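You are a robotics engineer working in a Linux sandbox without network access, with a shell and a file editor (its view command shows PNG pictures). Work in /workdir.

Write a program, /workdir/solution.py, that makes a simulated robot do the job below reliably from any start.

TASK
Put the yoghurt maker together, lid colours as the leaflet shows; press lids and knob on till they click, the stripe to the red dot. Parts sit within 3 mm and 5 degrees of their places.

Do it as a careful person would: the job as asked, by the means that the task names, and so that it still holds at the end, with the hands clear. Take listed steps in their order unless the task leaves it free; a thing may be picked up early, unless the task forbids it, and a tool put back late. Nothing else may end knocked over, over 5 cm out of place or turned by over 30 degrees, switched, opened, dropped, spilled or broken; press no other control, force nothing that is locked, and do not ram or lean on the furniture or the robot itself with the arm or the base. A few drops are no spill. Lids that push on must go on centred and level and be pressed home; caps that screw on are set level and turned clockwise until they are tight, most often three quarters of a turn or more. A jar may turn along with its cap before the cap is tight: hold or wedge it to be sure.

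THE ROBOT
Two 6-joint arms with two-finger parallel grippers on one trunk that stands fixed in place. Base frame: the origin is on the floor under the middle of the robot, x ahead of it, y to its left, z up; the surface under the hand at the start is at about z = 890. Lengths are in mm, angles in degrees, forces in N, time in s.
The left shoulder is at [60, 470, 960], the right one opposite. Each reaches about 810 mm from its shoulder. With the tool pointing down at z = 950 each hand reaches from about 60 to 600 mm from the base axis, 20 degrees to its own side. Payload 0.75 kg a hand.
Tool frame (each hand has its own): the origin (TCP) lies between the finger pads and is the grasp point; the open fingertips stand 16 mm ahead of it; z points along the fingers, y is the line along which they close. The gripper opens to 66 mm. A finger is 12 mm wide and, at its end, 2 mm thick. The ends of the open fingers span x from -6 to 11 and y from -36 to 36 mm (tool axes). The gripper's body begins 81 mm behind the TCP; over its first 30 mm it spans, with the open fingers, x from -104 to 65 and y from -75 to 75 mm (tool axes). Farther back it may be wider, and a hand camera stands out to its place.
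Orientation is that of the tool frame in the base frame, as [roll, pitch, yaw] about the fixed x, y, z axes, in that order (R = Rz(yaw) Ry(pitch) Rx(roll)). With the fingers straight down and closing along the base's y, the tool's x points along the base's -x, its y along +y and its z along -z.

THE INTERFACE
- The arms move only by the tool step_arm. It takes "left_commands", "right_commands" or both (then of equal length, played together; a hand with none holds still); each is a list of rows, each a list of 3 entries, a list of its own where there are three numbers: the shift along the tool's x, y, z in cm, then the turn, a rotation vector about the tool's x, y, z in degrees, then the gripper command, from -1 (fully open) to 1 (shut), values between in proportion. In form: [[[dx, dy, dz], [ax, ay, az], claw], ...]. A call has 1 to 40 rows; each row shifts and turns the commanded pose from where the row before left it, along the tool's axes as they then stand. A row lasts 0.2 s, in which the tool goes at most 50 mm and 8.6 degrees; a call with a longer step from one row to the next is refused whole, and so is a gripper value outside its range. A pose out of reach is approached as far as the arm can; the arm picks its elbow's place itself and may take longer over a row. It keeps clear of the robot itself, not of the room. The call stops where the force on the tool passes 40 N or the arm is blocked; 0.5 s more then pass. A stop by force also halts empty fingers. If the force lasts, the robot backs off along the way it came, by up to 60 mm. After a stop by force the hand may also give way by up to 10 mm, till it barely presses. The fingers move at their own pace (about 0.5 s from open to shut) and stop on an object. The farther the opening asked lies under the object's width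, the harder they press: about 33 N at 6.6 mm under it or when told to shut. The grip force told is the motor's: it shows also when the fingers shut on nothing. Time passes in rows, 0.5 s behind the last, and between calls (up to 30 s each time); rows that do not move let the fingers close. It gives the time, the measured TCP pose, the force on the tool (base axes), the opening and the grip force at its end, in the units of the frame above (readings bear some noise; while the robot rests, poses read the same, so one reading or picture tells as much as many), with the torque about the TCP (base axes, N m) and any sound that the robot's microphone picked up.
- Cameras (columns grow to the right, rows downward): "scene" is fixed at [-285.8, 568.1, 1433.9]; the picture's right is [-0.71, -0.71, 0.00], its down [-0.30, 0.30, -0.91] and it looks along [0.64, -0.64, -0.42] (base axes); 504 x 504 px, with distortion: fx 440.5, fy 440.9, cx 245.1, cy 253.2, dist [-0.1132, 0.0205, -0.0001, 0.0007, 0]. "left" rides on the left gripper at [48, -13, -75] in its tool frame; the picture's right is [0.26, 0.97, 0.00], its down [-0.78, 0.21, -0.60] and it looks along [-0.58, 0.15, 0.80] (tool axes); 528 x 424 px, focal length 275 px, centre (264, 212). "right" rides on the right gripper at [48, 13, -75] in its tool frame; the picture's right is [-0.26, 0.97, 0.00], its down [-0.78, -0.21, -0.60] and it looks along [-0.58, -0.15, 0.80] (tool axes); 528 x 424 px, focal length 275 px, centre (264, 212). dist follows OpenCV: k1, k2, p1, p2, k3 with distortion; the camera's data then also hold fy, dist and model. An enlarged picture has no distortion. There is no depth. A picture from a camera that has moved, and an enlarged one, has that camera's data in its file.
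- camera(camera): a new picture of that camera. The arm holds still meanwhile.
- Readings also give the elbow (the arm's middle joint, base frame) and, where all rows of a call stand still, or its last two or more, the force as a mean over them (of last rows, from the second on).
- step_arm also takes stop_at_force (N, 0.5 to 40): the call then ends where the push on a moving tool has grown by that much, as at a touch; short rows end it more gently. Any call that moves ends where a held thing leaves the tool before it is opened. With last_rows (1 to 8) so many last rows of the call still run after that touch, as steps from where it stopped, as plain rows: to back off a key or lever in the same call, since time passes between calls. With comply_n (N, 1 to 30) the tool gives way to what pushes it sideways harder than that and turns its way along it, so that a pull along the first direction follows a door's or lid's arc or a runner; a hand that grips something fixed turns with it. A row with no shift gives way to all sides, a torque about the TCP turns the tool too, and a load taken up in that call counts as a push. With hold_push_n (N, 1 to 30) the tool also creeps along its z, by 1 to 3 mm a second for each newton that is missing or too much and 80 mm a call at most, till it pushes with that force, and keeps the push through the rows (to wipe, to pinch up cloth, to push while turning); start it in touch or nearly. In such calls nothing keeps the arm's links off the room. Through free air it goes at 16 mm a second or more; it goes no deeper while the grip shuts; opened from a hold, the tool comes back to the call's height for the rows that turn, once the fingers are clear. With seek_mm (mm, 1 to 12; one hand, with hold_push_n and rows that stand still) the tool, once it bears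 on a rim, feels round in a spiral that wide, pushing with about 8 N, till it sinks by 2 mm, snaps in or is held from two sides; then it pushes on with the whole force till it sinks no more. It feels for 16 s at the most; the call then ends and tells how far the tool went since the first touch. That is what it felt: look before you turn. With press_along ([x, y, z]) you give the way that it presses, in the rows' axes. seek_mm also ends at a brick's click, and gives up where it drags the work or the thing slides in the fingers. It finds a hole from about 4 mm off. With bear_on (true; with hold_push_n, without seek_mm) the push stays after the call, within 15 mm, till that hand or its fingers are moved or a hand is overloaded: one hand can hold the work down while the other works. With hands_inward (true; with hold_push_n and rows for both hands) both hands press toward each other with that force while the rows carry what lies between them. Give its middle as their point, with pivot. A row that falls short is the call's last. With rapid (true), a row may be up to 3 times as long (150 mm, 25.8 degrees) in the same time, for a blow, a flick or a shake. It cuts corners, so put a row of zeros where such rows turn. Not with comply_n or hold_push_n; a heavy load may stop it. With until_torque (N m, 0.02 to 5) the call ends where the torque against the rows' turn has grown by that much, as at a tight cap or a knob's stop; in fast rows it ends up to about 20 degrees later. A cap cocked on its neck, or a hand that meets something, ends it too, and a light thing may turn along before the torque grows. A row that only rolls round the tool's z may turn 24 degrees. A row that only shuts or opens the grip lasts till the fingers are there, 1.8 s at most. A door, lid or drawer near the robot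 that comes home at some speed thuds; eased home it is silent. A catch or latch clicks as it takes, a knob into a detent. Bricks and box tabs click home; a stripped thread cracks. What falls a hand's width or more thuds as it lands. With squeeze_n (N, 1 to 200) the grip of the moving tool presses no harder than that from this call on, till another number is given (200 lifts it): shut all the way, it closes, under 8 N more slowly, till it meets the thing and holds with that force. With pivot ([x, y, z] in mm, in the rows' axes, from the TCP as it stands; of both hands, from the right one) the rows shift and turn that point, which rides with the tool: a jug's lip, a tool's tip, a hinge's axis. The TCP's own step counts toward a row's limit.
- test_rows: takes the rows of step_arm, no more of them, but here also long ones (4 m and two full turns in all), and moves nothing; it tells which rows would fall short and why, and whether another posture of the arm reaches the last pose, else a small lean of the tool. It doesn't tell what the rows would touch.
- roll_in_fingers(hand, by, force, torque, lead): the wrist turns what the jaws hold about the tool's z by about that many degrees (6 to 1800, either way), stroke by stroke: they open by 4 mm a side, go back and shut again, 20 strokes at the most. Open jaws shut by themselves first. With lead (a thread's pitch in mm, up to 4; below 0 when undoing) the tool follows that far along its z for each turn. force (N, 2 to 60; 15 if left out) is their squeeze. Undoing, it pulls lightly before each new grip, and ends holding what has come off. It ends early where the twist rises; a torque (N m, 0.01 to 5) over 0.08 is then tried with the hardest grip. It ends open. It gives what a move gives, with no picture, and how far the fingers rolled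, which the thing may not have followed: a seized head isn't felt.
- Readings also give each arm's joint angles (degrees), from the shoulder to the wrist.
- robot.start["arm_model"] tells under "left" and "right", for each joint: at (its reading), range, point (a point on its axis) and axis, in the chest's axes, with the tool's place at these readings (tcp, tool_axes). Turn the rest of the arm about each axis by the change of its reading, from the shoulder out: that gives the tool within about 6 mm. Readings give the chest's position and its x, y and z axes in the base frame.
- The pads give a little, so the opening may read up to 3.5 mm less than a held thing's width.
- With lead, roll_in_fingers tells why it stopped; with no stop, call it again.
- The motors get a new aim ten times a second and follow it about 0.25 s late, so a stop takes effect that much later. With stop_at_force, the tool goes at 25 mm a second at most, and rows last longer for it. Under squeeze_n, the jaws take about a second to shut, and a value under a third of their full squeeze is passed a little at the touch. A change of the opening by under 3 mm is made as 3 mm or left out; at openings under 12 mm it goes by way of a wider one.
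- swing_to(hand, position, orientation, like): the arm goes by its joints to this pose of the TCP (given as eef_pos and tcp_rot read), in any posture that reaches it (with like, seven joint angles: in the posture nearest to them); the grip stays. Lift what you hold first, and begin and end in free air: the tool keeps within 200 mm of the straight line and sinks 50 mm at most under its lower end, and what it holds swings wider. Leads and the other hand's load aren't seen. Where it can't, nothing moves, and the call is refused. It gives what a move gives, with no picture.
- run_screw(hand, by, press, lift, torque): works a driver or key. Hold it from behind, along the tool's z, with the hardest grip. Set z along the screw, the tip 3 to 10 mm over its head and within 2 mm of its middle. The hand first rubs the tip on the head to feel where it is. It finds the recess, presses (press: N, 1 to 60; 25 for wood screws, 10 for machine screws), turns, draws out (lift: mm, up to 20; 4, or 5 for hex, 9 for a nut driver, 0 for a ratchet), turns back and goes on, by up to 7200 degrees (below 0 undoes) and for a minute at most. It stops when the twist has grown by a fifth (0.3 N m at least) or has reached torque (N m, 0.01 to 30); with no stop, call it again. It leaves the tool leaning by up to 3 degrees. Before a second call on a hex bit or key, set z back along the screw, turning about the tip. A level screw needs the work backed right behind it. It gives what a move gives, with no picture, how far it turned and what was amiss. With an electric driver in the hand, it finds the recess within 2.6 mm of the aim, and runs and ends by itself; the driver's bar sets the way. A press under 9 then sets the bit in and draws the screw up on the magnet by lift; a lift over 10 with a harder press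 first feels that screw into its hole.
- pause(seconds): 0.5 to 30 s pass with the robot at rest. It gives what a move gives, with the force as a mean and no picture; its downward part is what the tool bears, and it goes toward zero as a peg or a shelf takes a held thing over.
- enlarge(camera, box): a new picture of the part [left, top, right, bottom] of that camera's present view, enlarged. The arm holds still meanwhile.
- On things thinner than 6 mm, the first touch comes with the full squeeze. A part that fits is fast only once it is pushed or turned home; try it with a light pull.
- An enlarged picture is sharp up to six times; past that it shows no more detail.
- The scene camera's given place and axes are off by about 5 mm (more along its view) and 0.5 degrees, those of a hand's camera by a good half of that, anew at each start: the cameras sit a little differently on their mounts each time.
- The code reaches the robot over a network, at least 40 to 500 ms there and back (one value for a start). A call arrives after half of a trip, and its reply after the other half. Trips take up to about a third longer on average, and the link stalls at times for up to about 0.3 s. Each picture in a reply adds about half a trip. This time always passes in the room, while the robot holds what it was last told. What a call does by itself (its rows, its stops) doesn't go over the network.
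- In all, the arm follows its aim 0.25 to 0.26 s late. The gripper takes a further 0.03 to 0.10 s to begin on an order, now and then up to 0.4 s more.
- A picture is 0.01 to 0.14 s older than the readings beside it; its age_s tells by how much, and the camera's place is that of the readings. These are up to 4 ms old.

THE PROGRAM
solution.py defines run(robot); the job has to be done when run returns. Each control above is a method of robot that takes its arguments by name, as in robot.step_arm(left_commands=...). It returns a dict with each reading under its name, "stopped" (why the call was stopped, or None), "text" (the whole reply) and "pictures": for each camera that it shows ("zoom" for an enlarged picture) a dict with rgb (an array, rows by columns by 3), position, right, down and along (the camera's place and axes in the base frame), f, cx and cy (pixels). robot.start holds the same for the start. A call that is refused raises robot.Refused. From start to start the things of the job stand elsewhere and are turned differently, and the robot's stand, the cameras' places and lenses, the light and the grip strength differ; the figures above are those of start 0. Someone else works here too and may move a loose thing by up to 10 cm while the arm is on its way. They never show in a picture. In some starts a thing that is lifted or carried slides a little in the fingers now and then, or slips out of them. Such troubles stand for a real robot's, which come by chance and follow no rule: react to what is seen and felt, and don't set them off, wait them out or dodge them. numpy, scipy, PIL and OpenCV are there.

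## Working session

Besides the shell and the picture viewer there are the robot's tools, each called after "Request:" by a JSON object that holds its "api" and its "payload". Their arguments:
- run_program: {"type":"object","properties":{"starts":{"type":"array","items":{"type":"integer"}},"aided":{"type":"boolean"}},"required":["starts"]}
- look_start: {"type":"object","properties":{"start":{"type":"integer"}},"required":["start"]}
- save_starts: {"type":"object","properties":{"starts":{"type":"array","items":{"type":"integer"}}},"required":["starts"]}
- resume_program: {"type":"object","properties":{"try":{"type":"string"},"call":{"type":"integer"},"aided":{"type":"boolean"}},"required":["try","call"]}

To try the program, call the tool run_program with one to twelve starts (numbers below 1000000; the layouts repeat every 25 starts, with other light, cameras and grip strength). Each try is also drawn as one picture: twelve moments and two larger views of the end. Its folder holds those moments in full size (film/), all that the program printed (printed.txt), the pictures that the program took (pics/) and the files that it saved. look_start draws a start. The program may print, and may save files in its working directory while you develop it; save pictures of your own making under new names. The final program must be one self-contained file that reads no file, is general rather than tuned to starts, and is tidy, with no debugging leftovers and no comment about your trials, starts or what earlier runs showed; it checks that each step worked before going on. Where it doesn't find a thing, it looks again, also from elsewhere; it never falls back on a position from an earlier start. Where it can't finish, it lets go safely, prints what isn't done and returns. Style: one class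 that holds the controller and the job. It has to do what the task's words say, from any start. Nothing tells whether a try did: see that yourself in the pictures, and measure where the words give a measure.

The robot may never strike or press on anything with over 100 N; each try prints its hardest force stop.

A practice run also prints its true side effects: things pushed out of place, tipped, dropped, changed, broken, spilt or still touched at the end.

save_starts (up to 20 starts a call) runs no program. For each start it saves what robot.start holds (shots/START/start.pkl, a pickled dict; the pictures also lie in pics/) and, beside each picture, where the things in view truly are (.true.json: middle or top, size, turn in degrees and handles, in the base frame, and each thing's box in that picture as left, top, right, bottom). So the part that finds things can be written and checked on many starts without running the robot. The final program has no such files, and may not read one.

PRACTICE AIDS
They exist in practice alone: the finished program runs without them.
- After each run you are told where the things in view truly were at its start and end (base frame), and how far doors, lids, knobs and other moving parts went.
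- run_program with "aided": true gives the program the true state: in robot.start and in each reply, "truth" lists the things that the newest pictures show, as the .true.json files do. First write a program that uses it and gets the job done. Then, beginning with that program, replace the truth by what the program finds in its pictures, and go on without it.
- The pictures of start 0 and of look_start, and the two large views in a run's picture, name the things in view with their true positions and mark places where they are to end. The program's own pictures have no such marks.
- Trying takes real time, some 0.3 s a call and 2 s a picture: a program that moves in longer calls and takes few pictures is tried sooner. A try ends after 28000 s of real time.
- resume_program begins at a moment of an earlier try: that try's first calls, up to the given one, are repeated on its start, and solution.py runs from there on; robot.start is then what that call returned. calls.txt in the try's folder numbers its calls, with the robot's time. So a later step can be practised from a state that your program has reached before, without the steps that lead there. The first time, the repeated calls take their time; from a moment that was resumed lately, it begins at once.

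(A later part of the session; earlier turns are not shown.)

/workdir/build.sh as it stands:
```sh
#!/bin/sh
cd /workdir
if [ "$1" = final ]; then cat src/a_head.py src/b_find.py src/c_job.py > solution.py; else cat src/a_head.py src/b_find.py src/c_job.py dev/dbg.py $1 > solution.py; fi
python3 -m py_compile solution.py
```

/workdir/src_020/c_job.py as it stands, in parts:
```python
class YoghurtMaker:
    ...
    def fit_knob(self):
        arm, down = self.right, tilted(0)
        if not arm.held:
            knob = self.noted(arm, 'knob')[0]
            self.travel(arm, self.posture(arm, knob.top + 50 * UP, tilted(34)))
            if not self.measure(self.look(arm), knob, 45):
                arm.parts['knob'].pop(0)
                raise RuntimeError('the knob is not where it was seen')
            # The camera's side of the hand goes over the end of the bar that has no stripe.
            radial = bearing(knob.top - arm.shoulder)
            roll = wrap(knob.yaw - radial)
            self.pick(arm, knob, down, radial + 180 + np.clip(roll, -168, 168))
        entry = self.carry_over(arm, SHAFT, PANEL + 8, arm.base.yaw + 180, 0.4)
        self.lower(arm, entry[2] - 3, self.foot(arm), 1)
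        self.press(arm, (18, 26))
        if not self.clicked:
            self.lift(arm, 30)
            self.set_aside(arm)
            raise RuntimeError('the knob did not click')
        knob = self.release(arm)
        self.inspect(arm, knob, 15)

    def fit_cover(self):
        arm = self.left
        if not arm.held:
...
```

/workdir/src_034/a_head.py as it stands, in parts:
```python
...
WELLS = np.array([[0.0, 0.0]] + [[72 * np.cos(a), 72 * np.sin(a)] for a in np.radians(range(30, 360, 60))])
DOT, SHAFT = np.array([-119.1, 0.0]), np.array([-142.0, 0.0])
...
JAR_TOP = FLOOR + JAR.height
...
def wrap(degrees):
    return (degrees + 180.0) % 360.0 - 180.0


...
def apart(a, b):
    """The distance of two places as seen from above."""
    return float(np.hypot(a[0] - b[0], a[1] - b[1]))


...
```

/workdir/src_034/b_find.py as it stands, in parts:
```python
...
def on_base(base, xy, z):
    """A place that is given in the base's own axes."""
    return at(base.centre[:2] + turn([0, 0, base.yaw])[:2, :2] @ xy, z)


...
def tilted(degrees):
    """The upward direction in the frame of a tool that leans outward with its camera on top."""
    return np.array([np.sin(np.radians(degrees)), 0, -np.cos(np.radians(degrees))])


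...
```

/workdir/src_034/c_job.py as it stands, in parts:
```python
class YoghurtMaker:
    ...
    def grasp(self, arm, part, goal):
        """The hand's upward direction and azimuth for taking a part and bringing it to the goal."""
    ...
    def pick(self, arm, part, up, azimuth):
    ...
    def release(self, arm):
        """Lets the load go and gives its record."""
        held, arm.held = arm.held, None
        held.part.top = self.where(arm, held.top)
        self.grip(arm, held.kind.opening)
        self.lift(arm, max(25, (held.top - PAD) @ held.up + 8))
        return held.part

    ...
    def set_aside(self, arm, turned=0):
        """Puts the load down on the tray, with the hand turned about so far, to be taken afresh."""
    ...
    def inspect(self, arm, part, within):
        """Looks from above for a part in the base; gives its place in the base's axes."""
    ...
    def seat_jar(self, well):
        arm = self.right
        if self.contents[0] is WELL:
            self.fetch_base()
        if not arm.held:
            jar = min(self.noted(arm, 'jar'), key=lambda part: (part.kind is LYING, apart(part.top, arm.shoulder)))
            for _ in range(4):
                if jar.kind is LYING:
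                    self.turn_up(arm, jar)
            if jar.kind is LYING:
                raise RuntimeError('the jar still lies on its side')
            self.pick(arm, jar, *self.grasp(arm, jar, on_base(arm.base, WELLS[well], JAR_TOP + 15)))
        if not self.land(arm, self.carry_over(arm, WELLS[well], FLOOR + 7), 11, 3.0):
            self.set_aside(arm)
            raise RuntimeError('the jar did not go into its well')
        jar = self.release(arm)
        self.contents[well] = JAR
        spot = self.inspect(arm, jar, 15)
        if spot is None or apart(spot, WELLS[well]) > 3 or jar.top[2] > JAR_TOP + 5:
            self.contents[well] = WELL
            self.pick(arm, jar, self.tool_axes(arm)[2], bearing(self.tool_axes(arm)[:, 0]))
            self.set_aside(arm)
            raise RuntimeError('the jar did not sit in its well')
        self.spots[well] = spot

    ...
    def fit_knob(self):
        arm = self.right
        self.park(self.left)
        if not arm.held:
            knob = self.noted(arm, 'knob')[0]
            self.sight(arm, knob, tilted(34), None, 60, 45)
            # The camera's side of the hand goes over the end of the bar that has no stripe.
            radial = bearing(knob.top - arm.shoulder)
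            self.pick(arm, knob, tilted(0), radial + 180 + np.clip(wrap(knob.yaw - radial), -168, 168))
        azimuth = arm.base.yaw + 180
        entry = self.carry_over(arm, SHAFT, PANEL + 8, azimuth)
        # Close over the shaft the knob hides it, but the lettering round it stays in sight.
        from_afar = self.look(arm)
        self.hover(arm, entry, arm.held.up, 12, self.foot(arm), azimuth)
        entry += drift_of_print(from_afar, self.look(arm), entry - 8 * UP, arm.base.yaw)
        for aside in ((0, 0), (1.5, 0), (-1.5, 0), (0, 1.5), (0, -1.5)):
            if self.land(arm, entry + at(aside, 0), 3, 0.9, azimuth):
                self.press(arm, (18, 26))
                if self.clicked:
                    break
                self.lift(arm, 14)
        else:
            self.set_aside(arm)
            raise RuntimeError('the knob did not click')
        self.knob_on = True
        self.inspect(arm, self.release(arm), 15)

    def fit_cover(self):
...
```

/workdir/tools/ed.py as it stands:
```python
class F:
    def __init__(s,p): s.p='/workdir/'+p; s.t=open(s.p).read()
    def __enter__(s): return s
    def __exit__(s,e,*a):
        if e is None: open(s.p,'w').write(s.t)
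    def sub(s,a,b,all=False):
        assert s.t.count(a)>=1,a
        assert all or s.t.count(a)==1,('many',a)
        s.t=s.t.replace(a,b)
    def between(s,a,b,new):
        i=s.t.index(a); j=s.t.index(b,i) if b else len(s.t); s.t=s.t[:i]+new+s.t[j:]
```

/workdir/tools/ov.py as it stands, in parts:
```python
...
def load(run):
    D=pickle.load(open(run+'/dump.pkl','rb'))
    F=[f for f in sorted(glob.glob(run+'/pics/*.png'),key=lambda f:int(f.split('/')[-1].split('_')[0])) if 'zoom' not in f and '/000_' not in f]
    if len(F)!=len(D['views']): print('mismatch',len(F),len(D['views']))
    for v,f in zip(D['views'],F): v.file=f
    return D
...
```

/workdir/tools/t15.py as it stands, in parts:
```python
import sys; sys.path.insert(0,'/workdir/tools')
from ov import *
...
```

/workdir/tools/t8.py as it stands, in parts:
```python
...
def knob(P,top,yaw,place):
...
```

View /workdir/view/a.png

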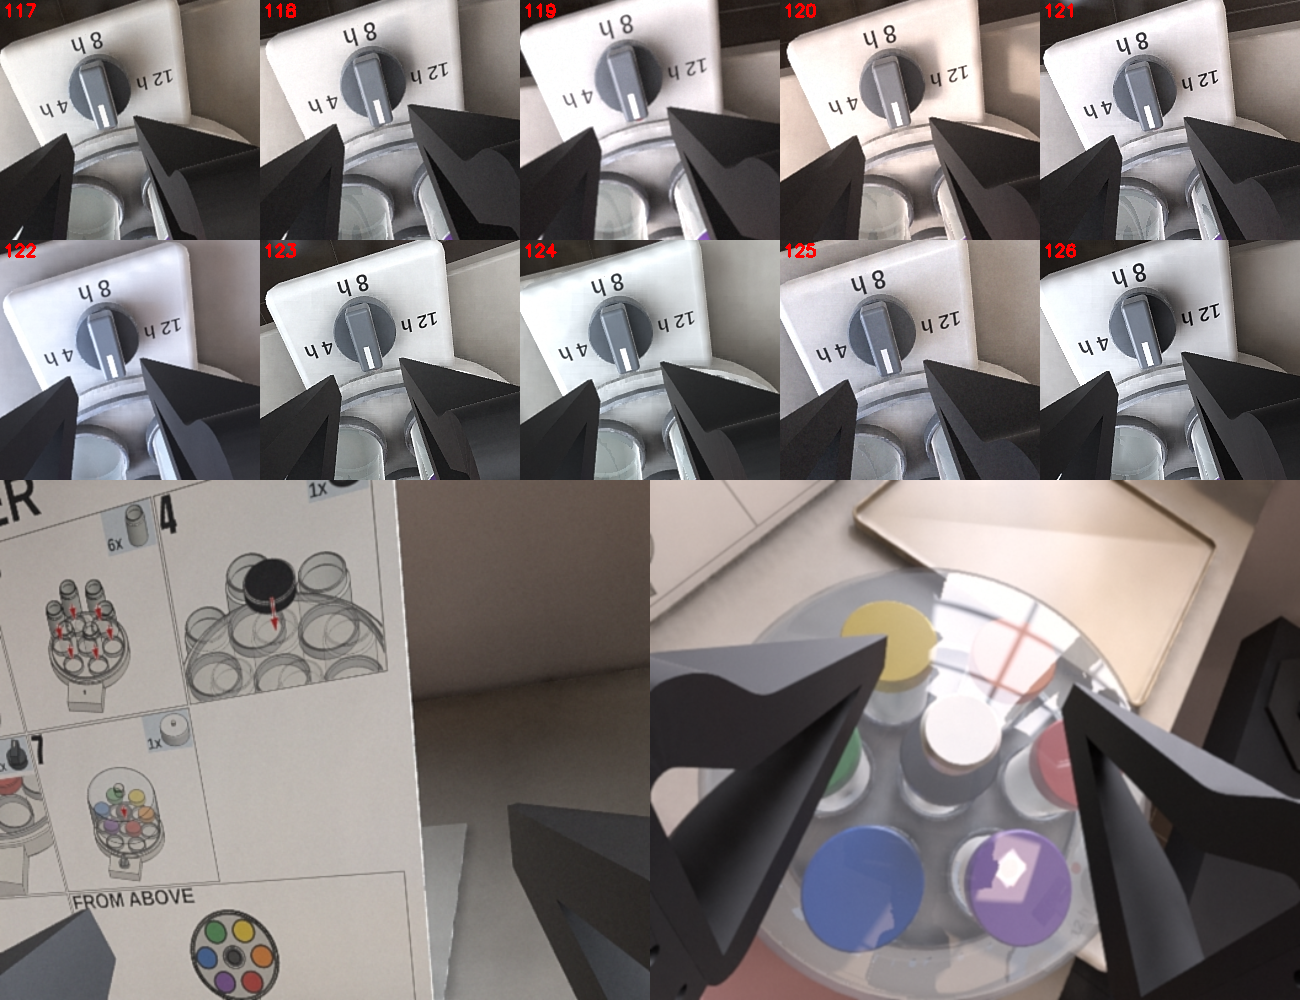

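```bash
cd /workdir && ./build.sh
```

```text
(no output)
```

Request:
{"api": "run_program", "payload": {"starts": [118,119,123,125], "aided": true}}

```text
start 118: the program ran to its end; ended at 1299 s after 702 calls; force stops 0; side effects: none; picture: runs/035_start118/film.png
truly, at the start (base frame, mm): yoghurt maker base middle [507.0, -3.0, 913.0], turned -90.0 degrees; yoghurt jar middle [625.0, -215.0, 928.0], turned -90.0 degrees; yoghurt jar middle [625.0, -300.0, 928.0], turned -90.0 degrees; yoghurt jar middle [801.0, -386.0, 924.0], turned 106.0 degrees; yoghurt jar middle [551.0, -197.0, 928.0], turned 158.0 degrees; yoghurt jar middle [545.0, -300.0, 928.0], turned -90.0 degrees; yoghurt jar middle [538.0, -411.0, 928.0], turned 101.0 degrees; yoghurt jar middle [465.0, -215.0, 928.0], turned -90.0 degrees; yoghurt maker cover middle [553.0, 272.0, 948.0], turned -91.0 degrees; red jar lid middle [384.0, 364.0, 900.0], turned -91.0 degrees; orange jar lid middle [373.0, -233.0, 900.0], turned 89.0 degrees; yellow jar lid middle [382.0, 184.0, 900.0], turned -91.0 degrees; green jar lid middle [385.0, -385.0, 900.0], turned -90.0 degrees; blue jar lid middle [465.0, -385.0, 900.0], turned -90.0 degrees; purple jar lid middle [383.0, 274.0, 900.0], turned -91.0 degrees; black jar lid middle [385.0, -300.0, 900.0], turned -90.0 degrees
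truly, at the end (base frame, mm): yoghurt maker base middle [426.0, -29.0, 913.0], turned -84.0 degrees; yoghurt jar middle [464.0, -98.0, 960.0], turned -71.0 degrees; yoghurt jar middle [390.0, 4.0, 960.0], turned -52.0 degrees; yoghurt jar middle [398.0, -68.0, 960.0], turned 150.0 degrees; yoghurt jar middle [522.0, -56.0, 960.0], turned 172.0 degrees; yoghurt jar middle [450.0, 46.0, 960.0], turned -55.0 degrees; yoghurt jar middle [515.0, 16.0, 960.0], turned 142.0 degrees; yoghurt jar middle [456.0, -27.0, 960.0], turned -74.0 degrees; yoghurt maker cover middle [457.0, -27.0, 981.0], turned -119.0 degrees; red jar lid middle [398.0, -68.0, 991.0], turned -116.0 degrees; orange jar lid middle [464.0, -98.0, 991.0], turned 99.0 degrees; yellow jar lid middle [522.0, -56.0, 992.0], turned -127.0 degrees; green jar lid middle [515.0, 16.0, 991.0], turned -74.0 degrees; blue jar lid middle [450.0, 46.0, 991.0], turned -69.0 degrees; purple jar lid middle [390.0, 4.0, 991.0], turned -112.0 degrees; black jar lid middle [456.0, -27.0, 991.0], turned -75.0 degrees
jar 4: the base had moved
jar 4: the jar did not sit in its well
The yoghurt maker is put together.

start 119: the program ran to its end; ended at 1100 s after 561 calls; force stops 0; side effects: none; picture: runs/035_start119/film.png
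truly, at the start (base frame, mm): yoghurt maker base middle [492.0, -22.0, 913.0], turned -90.0 degrees; yoghurt jar middle [645.0, -226.0, 928.0], turned 35.0 degrees; yoghurt jar middle [644.0, -305.0, 928.0], turned -84.0 degrees; yoghurt jar middle [797.0, -404.0, 924.0], turned -120.0 degrees; yoghurt jar middle [545.0, -215.0, 928.0], turned -90.0 degrees; yoghurt jar middle [526.0, -300.0, 928.0], turned -170.0 degrees; yoghurt jar middle [545.0, -385.0, 928.0], turned -90.0 degrees; yoghurt jar middle [465.0, -215.0, 928.0], turned -90.0 degrees; yoghurt maker cover middle [549.0, 283.0, 948.0], turned -85.0 degrees; red jar lid middle [375.0, 369.0, 900.0], turned 41.0 degrees; orange jar lid middle [385.0, -215.0, 900.0], turned -90.0 degrees; yellow jar lid middle [386.0, 180.0, 900.0], turned -85.0 degrees; green jar lid middle [385.0, -385.0, 900.0], turned -90.0 degrees; blue jar lid middle [465.0, -385.0, 900.0], turned -90.0 degrees; purple jar lid middle [372.0, 287.0, 900.0], turned -170.0 degrees; black jar lid middle [370.0, -291.0, 900.0], turned 104.0 degrees
truly, at the end (base frame, mm): yoghurt maker base middle [438.0, -47.0, 913.0], turned -86.0 degrees; yoghurt jar middle [472.0, -117.0, 960.0], turned 53.0 degrees; yoghurt jar middle [403.0, -13.0, 960.0], turned -46.0 degrees; yoghurt jar middle [408.0, -85.0, 960.0], turned -77.0 degrees; yoghurt jar middle [532.0, -77.0, 960.0], turned -78.0 degrees; yoghurt jar middle [464.0, 27.0, 960.0], turned -138.0 degrees; yoghurt jar middle [528.0, -5.0, 960.0], turned -54.0 degrees; yoghurt jar middle [469.0, -45.0, 960.0], turned -73.0 degrees; yoghurt maker cover middle [468.0, -46.0, 981.0], turned -118.0 degrees; red jar lid middle [408.0, -85.0, 991.0], turned 17.0 degrees; orange jar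 lid middle [472.0, -117.0, 991.0], turned -80.0 degrees; yellow jar lid middle [532.0, -77.0, 991.0], turned -119.0 degrees; blue jar lid middle [464.0, 27.0, 991.0], turned -71.0 degrees; purple jar lid middle [403.0, -13.0, 991.0], turned 169.0 degrees; black jar lid middle [469.0, -45.0, 991.0], turned 117.0 degrees; timer knob middle [326.0, -54.0, 932.0], turned -86.0 degrees
jar 4: the base had moved
jar 4: the base had moved
jar 4: the base had moved
The yoghurt maker is put together.

start 123: the program ran to its end; ended at 1030 s after 549 calls; force stops 0; side effects: none; picture: runs/035_start123/film.png
truly, at the start (base frame, mm): yoghurt maker base middle [508.0, -11.0, 913.0], turned -94.0 degrees; yoghurt jar middle [625.0, -215.0, 928.0], turned -90.0 degrees; yoghurt jar middle [625.0, -300.0, 928.0], turned -90.0 degrees; yoghurt jar middle [645.0, -405.0, 928.0], turned 72.0 degrees; yoghurt jar middle [545.0, -215.0, 928.0], turned -90.0 degrees; yoghurt jar middle [545.0, -300.0, 928.0], turned -90.0 degrees; yoghurt jar middle [545.0, -385.0, 928.0], turned -90.0 degrees; yoghurt jar middle [465.0, -215.0, 928.0], turned -90.0 degrees; yoghurt maker cover middle [540.0, 276.0, 948.0], turned -88.0 degrees; red jar lid middle [378.0, 369.0, 900.0], turned 31.0 degrees; orange jar lid middle [385.0, -215.0, 900.0], turned -90.0 degrees; yellow jar lid middle [373.0, 180.0, 900.0], turned -88.0 degrees; green jar lid middle [385.0, -385.0, 900.0], turned -90.0 degrees; blue jar lid middle [465.0, -385.0, 900.0], turned -90.0 degrees; purple jar lid middle [370.0, 270.0, 900.0], turned -88.0 degrees; black jar lid middle [385.0, -300.0, 900.0], turned -90.0 degrees
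truly, at the end (base frame, mm): yoghurt maker base middle [424.0, -31.0, 913.0], turned -88.0 degrees; yoghurt jar middle [392.0, -68.0, 960.0], turned -63.0 degrees; yoghurt jar middle [456.0, -102.0, 960.0], turned -64.0 degrees; yoghurt jar middle [390.0, 4.0, 960.0], turned 122.0 degrees; yoghurt jar middle [517.0, -64.0, 960.0], turned -77.0 degrees; yoghurt jar middle [451.0, 41.0, 960.0], turned -56.0 degrees; yoghurt jar middle [515.0, 8.0, 960.0], turned -54.0 degrees; yoghurt jar middle [454.0, -30.0, 960.0], turned -71.0 degrees; yoghurt maker cover middle [455.0, -31.0, 981.0], turned -118.0 degrees; red jar lid middle [392.0, -68.0, 991.0], turned 6.0 degrees; orange jar lid middle [456.0, -102.0, 991.0], turned -78.0 degrees; yellow jar lid middle [517.0, -64.0, 991.0], turned -123.0 degrees; green jar lid middle [515.0, 8.0, 991.0], turned -76.0 degrees; blue jar lid middle [451.0, 41.0, 991.0], turned -70.0 degrees; purple jar lid middle [390.0, 4.0, 991.0], turned -103.0 degrees; black jar lid middle [454.0, -30.0, 991.0], turned -75.0 degrees
The yoghurt maker is put together.

start 125: the program ran to its end; ended at 998 s after 562 calls; force stops 0; side effects: none; picture: runs/035_start125/film.png
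truly, at the start (base frame, mm): yoghurt maker base middle [533.0, -65.0, 913.0], turned -89.0 degrees; yoghurt jar middle [625.0, -265.0, 928.0], turned -90.0 degrees; yoghurt jar middle [625.0, -350.0, 928.0], turned -90.0 degrees; yoghurt jar middle [637.0, -437.0, 928.0], turned -36.0 degrees; yoghurt jar middle [545.0, -265.0, 928.0], turned -90.0 degrees; yoghurt jar middle [545.0, -350.0, 928.0], turned -90.0 degrees; yoghurt jar middle [544.0, -460.0, 928.0], turned -179.0 degrees; yoghurt jar middle [465.0, -265.0, 928.0], turned -90.0 degrees; yoghurt maker cover middle [552.0, 242.0, 948.0], turned -85.0 degrees; red jar lid middle [374.0, 316.0, 900.0], turned -85.0 degrees; orange jar lid middle [385.0, -265.0, 900.0], turned -90.0 degrees; yellow jar lid middle [391.0, 136.0, 900.0], turned -85.0 degrees; green jar lid middle [366.0, -426.0, 900.0], turned 35.0 degrees; blue jar lid middle [468.0, -461.0, 900.0], turned 67.0 degrees; purple jar lid middle [392.0, 218.0, 900.0], turned -113.0 degrees; black jar lid middle [385.0, -350.0, 900.0], turned -90.0 degrees
truly, at the end (base frame, mm): yoghurt maker base middle [449.0, -59.0, 913.0], turned -87.0 degrees; yoghurt jar middle [417.0, -96.0, 960.0], turned -63.0 degrees; yoghurt jar middle [415.0, -24.0, 960.0], turned -50.0 degrees; yoghurt jar middle [482.0, -129.0, 960.0], turned 0.0 degrees; yoghurt jar middle [542.0, -91.0, 960.0], turned -75.0 degrees; yoghurt jar middle [475.0, 15.0, 960.0], turned -54.0 degrees; yoghurt jar middle [539.0, -19.0, 960.0], turned -137.0 degrees; yoghurt jar middle [479.0, -58.0, 960.0], turned -73.0 degrees; yoghurt maker cover middle [479.0, -57.0, 981.0], turned -112.0 degrees; red jar lid middle [417.0, -96.0, 991.0], turned -109.0 degrees; orange jar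 lid middle [482.0, -129.0, 991.0], turned -83.0 degrees; yellow jar lid middle [542.0, -91.0, 991.0], turned -109.0 degrees; green jar lid middle [539.0, -19.0, 991.0], turned 46.0 degrees; blue jar lid middle [475.0, 15.0, 992.0], turned 86.0 degrees; purple jar lid middle [415.0, -24.0, 991.0], turned -134.0 degrees; black jar lid middle [479.0, -58.0, 991.0], turned -79.0 degrees
the blue lid: the part had moved
The yoghurt maker is put together.
```

```bash
cd /workdir && for r in 035_start118 035_start119; do awk '/== jar 4/,/== the black/' runs/$r/log.txt | grep -E "base|SETBACK|measure|spot|hover|lower|release" | sed -E 's/array//g; s/ +/ /g; s/yoghurt //; s/, \(\[-?0\., -?0\.\]\)//; s/\(|\)//g' | cut -c1-150 | head -34; echo; done
```

```text
[214 395] measure jar True [ 790.21 -393.46 958.25] d [ 6.21 1.54 -3.75] 0.51 0.52 0.52 0.51 TRUE ghurt jar [801.0, -386.0] yaw 106.0 tilt 0 z [890.0,
[216 397] measure jar True [ 790.9 -392.81 955.64] d [ 0.69 0.65 -2.61] 0.48 0.48 0.48 0.36 TRUE ghurt jar [801.0, -386.0] yaw 106.0 tilt 0 z [890.0, 
[216 397] hover [ 790.9 -392.81 931.64] calls 0 miss [-0.21 -0.68] h 42.6 tilt 48 
[217 401] lower right none calls 1 above -1.0 miss [-0.28 -0.93] F [-25.2, -0.9, -0.6]
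[222 414] base None 0.61 'TRUE', [455.89, -26.39], 5.0
[224 416] base None 0.55 'TRUE', [455.89, -26.39], 5.0
[226 418] base [448.47, -35.69, 936. ], 6.0 0.49 'TRUE', [455.89, -26.39], 5.0
[228 421] base [452.28, -32.17, 936. ], 6.9 0.64 'TRUE', [455.89, -26.39], 5.0
[228 421] base [452.28, -32.17, 936. ], 6.9 0.64 'TRUE', [455.89, -26.39], 5.0
[230 423] base [453.61, -32.07, 936. ], 6.1 0.69 'TRUE', [455.89, -26.39], 5.0
[230 423] base [453.63, -32.15, 936. ], 6.0 0.70 'TRUE', [455.89, -26.39], 5.0
[230 423] !! SETBACK RuntimeError: the base had moved
[232 426] base [451.3 , -33.18, 936. ], 6.1, [ 0., -0.] 0.59 'TRUE', [455.89, -26.39], 5.0
[238 437] hover [393.16 -75.64 933. ] calls 6 miss [-0.21 -0.16] h 12.0 tilt 48 
[241 441] lower right jar calls 2 above 1.5 miss [-0.74 2.65] F [-4.6, -7.5, 1.6]
[241 441] release foot [392.41 -72.99 923.5 ]
[245 447] base [452.28, -27.98, 936. ], 6.1, [ 0., -0.] 0.67 'TRUE', [455.89, -26.39], 5.0
[245 447] spot None -6.088682638792363
[247 449] measure jar True [394.83 -67.18 985.58] d [ 1.73 4.92 -5.91] 0.53 0.52 0.48 0.55 TRUE ghurt jar [397.0, -68.0] yaw 150.0 tilt 0 z [926.0, 99
[249 451] measure jar True [395.2 -66.91 984.8 ] d [ 0.37 0.27 -0.78] 0.44 0.43 0.48 0.44 TRUE ghurt jar [397.0, -68.0] yaw 150.0 tilt 0 z [926.0, 994
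[249 451] hover [395.2 -66.91 960.8 ] calls 0 miss [ 0.09 -0.04] h 38.9 tilt 51 
[251 456] lower right none calls 2 above 1.0 miss [-0.13 0.96] F [-2.1, -2.8, 3.6]
[259 473] hover [ 541.11 -303.42 900. ] calls 5 miss [0.03 0.03] h 13.2 tilt 51 
[260 476] lower right jar calls 1 above -1.2 miss [ 0.31 -0.08] F [-4.0, -1.4, 0.7]
[260 476] release foot [ 541.42 -303.5 892.8 ]
[262 480] !! SETBACK RuntimeError: the jar did not sit in its well
[266 486] measure jar True [ 539.29 -310.02 962.8 ] d [-2.86 -6.49 0.8 ] 0.70 0.70 0.70 0.70 TRUE ghurt jar [543.0, -306.0] yaw 119.0 tilt 0 z [894.0,
[268 487] measure jar True [ 539.4 -309.84 959.87] d [ 0.1 0.18 -2.93] 0.65 0.67 0.68 0.68 TRUE ghurt jar [543.0, -306.0] yaw 119.0 tilt 0 z [894.0, 9
[268 487] hover [ 539.4 -309.84 935.87] calls 0 miss [ 0.3 -0.16] h 40.5 tilt 34 
[270 493] lower right none calls 2 above 1.5 miss [ 0.9 -0.14] F [2.1, 0.8, 6.4]
[275 502] base [453.19, -30.89, 936. ], 6.1 0.82 'TRUE', [455.89, -26.39], 5.0
[283 516] hover [394.99 -73.28 933. ] calls 8 miss [-0.55 0.29] h 12.1 tilt 34 
[286 521] lower right jar calls 2 above 2.3 miss [-0.35 1.02] F [-3.1, -3.9, 1.2]
[286 521] release foot [394.64 -72.26 924.33]

[205 392] measure jar True [ 794.45 -403.59 957.87] d [ 9.45 3.41 -4.13] 0.46 0.53 0.53 0.53 TRUE ghurt jar [797.0, -404.0] yaw -120.0 tilt 0 z [890.0
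[207 395] measure jar True [ 794.31 -403.67 958.71] d [-0.13 -0.08 0.84] 0.48 0.48 0.38 0.44 TRUE ghurt jar [797.0, -404.0] yaw -120.0 tilt 0 z [890.0
[208 397] hover [ 794.31 -403.67 934.71] calls 1 miss [0.37 0.48] h 39.7 tilt 48 
[210 402] lower right none calls 2 above -0.2 miss [0.78 0.73] F [-27.8, -1.0, -1.0]
[215 415] base None 0.56 'TRUE', [467.96, -44.43], 3.0
[217 417] base None 0.43 'TRUE', [467.96, -44.43], 3.0
[219 420] base [463.76, -47.83, 936. ], 3.7, [ 0., -0.] 0.45 'TRUE', [467.96, -44.43], 3.0
[221 422] base [465.9 , -44.27, 936. ], 4.5 0.61 'TRUE', [467.96, -44.43], 3.0
[221 422] base None 0.07 'TRUE', [467.96, -44.43], 3.0
[223 425] base [466.63, -44.15, 936. ], 3.9 0.70 'TRUE', [467.96, -44.43], 3.0
[223 425] base [466.67, -44.2 , 936. ], 3.9, [ 0., -0.] 0.70 'TRUE', [467.96, -44.43], 3.0
[223 425] !! SETBACK RuntimeError: the base had moved
[225 428] base None 0.61 'TRUE', [467.96, -44.43], 3.0
[227 430] base None 0.44 'TRUE', [467.96, -44.43], 3.0
[229 432] base [464.66, -47.05, 936. ], 4.0, [ 0., -0.] 0.48 'TRUE', [467.96, -44.43], 3.0
[231 435] base [465.83, -44.39, 936. ], 4.5 0.62 'TRUE', [467.96, -44.43], 3.0
[231 435] base None 0.08 'TRUE', [467.96, -44.43], 3.0
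[233 438] base [466.76, -44.12, 936. ], 4.0 0.65 'TRUE', [467.96, -44.43], 3.0
[233 438] base [466.79, -44.14, 936. ], 4.0 0.65 'TRUE', [467.96, -44.43], 3.0
[233 438] !! SETBACK RuntimeError: the base had moved
[235 441] base None 0.60 'TRUE', [467.96, -44.43], 3.0
[237 443] base None 0.46 'TRUE', [467.96, -44.43], 3.0
[239 446] base [464.76, -47.04, 936. ], 4.1, [ 0., -0.] 0.54 'TRUE', [467.96, -44.43], 3.0
[241 448] base [466.02, -44.5 , 936. ], 4.5 0.62 'TRUE', [467.96, -44.43], 3.0
[241 448] base None 0.04 'TRUE', [467.96, -44.43], 3.0
[243 451] base [466.68, -44.38, 936. ], 3.9 0.71 'TRUE', [467.96, -44.43], 3.0
[243 451] base [466.7 , -44.42, 936. ], 3.9 0.70 'TRUE', [467.96, -44.43], 3.0
[243 451] !! SETBACK RuntimeError: the base had moved
[245 454] base None 0.65 'TRUE', [467.96, -44.43], 3.0
[247 456] base None 0.50 'TRUE', [467.96, -44.43], 3.0
[249 459] base [465.06, -47.38, 936. ], 4.0, [ 0., -0.] 0.42 'TRUE', [467.96, -44.43], 3.0
[253 466] hover [405.34 -87.61 933. ] calls 4 miss [0.14 0.36] h 13.4 tilt 48 
[256 471] lower right jar calls 2 above 1.2 miss [0.63 1.04] F [-7.1, -6.4, 2.1]
[256 471] release foot [405.97 -86.57 923.19]
```

```bash
cd /workdir && cat > /tmp/tl.py <<'EOF'
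import glob,re,numpy as np,collections
R=collections.defaultdict(list)
for log in glob.glob('/workdir/runs/0[23]*/log.txt'):
    n=int(log.split('/')[-2][:3])
    if n<26 or n in(29,30,31,33): continue
    cur=None
    for l in open(log):
        if '== ' in l: cur=dict(k=l.split('== ')[1].split()[0],well=l.split()[-1],nb=0,tilt=None,held=False,sc=[]) if '== jar' in l else None
        if not cur: continue
        m=re.search(r'hover.*tilt (\d+)',l)
        if m and cur['tilt'] is None: cur['tilt']=int(m[1])
        if ' grip ' in l: cur['held']=True
        if re.search(r'\] +base ',l) and cur['held']: cur['nb']+=1
        if 'release' in l: cur['held']=False
        if ' spot ' in l:
            R[cur['tilt']].append((cur['nb'],'None' in l)); cur=None
for t in sorted(R): v=np.array(R[t]); print(t,len(v),'extra looks',[int(x) for x in v[:,0] if x>1],'unseen',v[:,1].sum())
EOF
python3 /tmp/tl.py; grep -E "SETBACK|NEWPLACE" runs/035_start12[35]/log.txt | cut -c1-150
```

```text
34 176 extra looks [2] unseen 0
36 2 extra looks [2] unseen 0
42 2 extra looks [2] unseen 0
44 1 extra looks [2] unseen 0
46 1 extra looks [2] unseen 0
48 2 extra looks [8, 24] unseen 1
50 1 extra looks [2] unseen 0
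runs/035_start123/log.txt:[19 36]   #NEWPLACE yoghurt maker base [488.0, -36.0, 913.0] -93.0 0
runs/035_start123/log.txt:[21 41]   #NEWPLACE yoghurt maker base [424.0, -31.0, 913.0] -88.0 0
runs/035_start125/log.txt:[22 38]   #NEWPLACE yoghurt maker base [506.0, -55.0, 913.0] -88.0 0
runs/035_start125/log.txt:[24 42]   #NEWPLACE yoghurt maker base [449.0, -59.0, 913.0] -87.0 0
runs/035_start125/log.txt:[431 764]   #NEWPLACE blue jar lid [427.0, -429.0, 900.0] 69.0 0
runs/035_start125/log.txt:[432 764] !! SETBACK RuntimeError: the part had moved
```

```bash
cd /workdir && sed -n '1,2p;330p' runs/034_start123/calls.txt | cut -c1-220; ls runs/034_start123/pics | grep left.png | tr '\n' ' '; python3 - <<'EOF'
import json,glob,numpy as np
key=lambda f:int(f.split('/')[-1].split('_')[0])
for f in sorted(glob.glob('/workdir/runs/034_start123/pics/*_left.json'),key=key)[8:26]:
    j=json.load(open(f)); a=np.array(j['along']); print(key(f),np.round(j['position']),np.round(a,2),end=' | ')
EOF
```

```text
1 0.8 s swing_to
2 9.2 s step_arm
330 600.4 s step_arm
000_left.png 054_left.png 057_left.png 059_left.png 062_left.png 064_left.png 067_left.png 069_left.png 072_left.png 313_left.png 317_left.png 319_left.png 332_left.png 338_left.png 444_left.png 446_left.png 455_left.png 462_left.png 513_left.png 515_left.png 523_left.png 527_left.png 580_left.png 582_left.png 591_left.png 598_left.png 604_left.png 72 [ 502.  249. 1189.] [-0.07 -0.18 -0.98] | 313 [ 371.  206. 1052.] [-0.06 -0.19 -0.98] | 317 [ 368.  208. 1050.] [-0.03 -0.21 -0.98] | 319 [ 373.  206. 1016.] [-0.1  -0.16 -0.98] | 332 [ 363.   69. 1130.] [-0.17 -0.07 -0.98] | 338 [ 391.   25. 1109.] [-0.16 -0.08 -0.98] | 444 [ 372.  389. 1056.] [ 0.02 -0.12 -0.99] | 446 [ 377.  390. 1016.] [-0.09 -0.12 -0.99] | 455 [ 363.   -5.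 1128.] [-0.18 -0.02 -0.98] | 462 [ 392.  -50. 1111.] [-0.18 -0.04 -0.98] | 513 [ 368.  296. 1052.] [-0.02 -0.17 -0.99] | 515 [ 372.  291. 1016.] [-0.11 -0.13 -0.99] | 523 [ 363.   66. 1131.] [-0.18 -0.04 -0.98] | 527 [ 393.   22. 1110.] [-0.17 -0.05 -0.98] | 580 [ 515.  308. 1144.] [ 0.06 -0.23 -0.97] | 582 [ 523.  305. 1114.] [ 0.   -0.2  -0.98] | 591 [ 419.   34. 1209.] [-0.15 -0.12 -0.98] | 598 [ 450.   -6. 1138.] [-0.13 -0.15 -0.98] | 
```

```bash
cd /workdir && cat > /tmp/e5.py <<'EOF'
import sys; sys.path.insert(0,'/workdir/tools')
from ed import *
with F('src/c_job.py') as f:
    f.sub('''            self.pick(arm, jar, *self.grasp(arm, jar, on_base(arm.base, WELLS[well], JAR_TOP + 15)))
''','''            goal = on_base(arm.base, WELLS[well], JAR_TOP + 15)
            self.pick(arm, jar, *self.grasp(arm, jar, goal))
            if arm.held.up[0] > tilted(41)[0]:
                # A hand that leans so far sees too little of the base, so it takes the jar afresh nearby.
                self.set_aside(arm)
                self.pick(arm, jar, *self.grasp(arm, jar, goal))
''')
    f.sub('''        self.knob_on = True
        self.inspect(arm, self.release(arm), 15)
''','''        knob = self.release(arm)
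        spot = self.inspect(arm, knob, 15)
        # The click counts unless the picture speaks against it.
        self.knob_on = spot is None or apart(spot, SHAFT) < 8 and abs(wrap(knob.yaw - arm.base.yaw)) < 5
''')
EOF
python3 /tmp/e5.py; ./build.sh; for f in runs/0{26,27,28,32,35}*/log.txt; do awk '/== the knob/,/== the cover/' $f | grep " spot " | tail -1| awk '{$1=$2=$3=""; printf "%s;", substr($0,1,26)}'; done; echo; grep -h " spot " runs/0{26,27,28,32,35}*/log.txt | grep -c None
```

```text
   [-141.6 -0.23] 0.736266;   [-139.98 -0.34] -1.0026;   [-139.74 0.05] -0.38478;   [-141.93 0.31] 0.572518;   [-141.78 -0.38] 0.60436;   [-141.9 -0.09] -0.57240;   [-142.75 0.24] -0.05734;   [-139.58 -0.19] 0.08384;   [-140.51 -0.02] -0.0028;   [-139.86 -0.12] 0.10211;   [-139.92 -0.07] 0.13278;   [-141.76 -0.34] 1.06987;   [-139.64 -0.6 ] 1.38699;   [-140.22 -0.05] -0.0796;   [-141.93 -0.26] -0.2124;   [-138.16 -0.83] 2.13116;   [-140.01 0.15] 0.894168;   [-140.9 -0.1] 1.6092614;   [-139.96 -0.29] -0.3056;   [-140.28 0.23] -0.77572;
1
```

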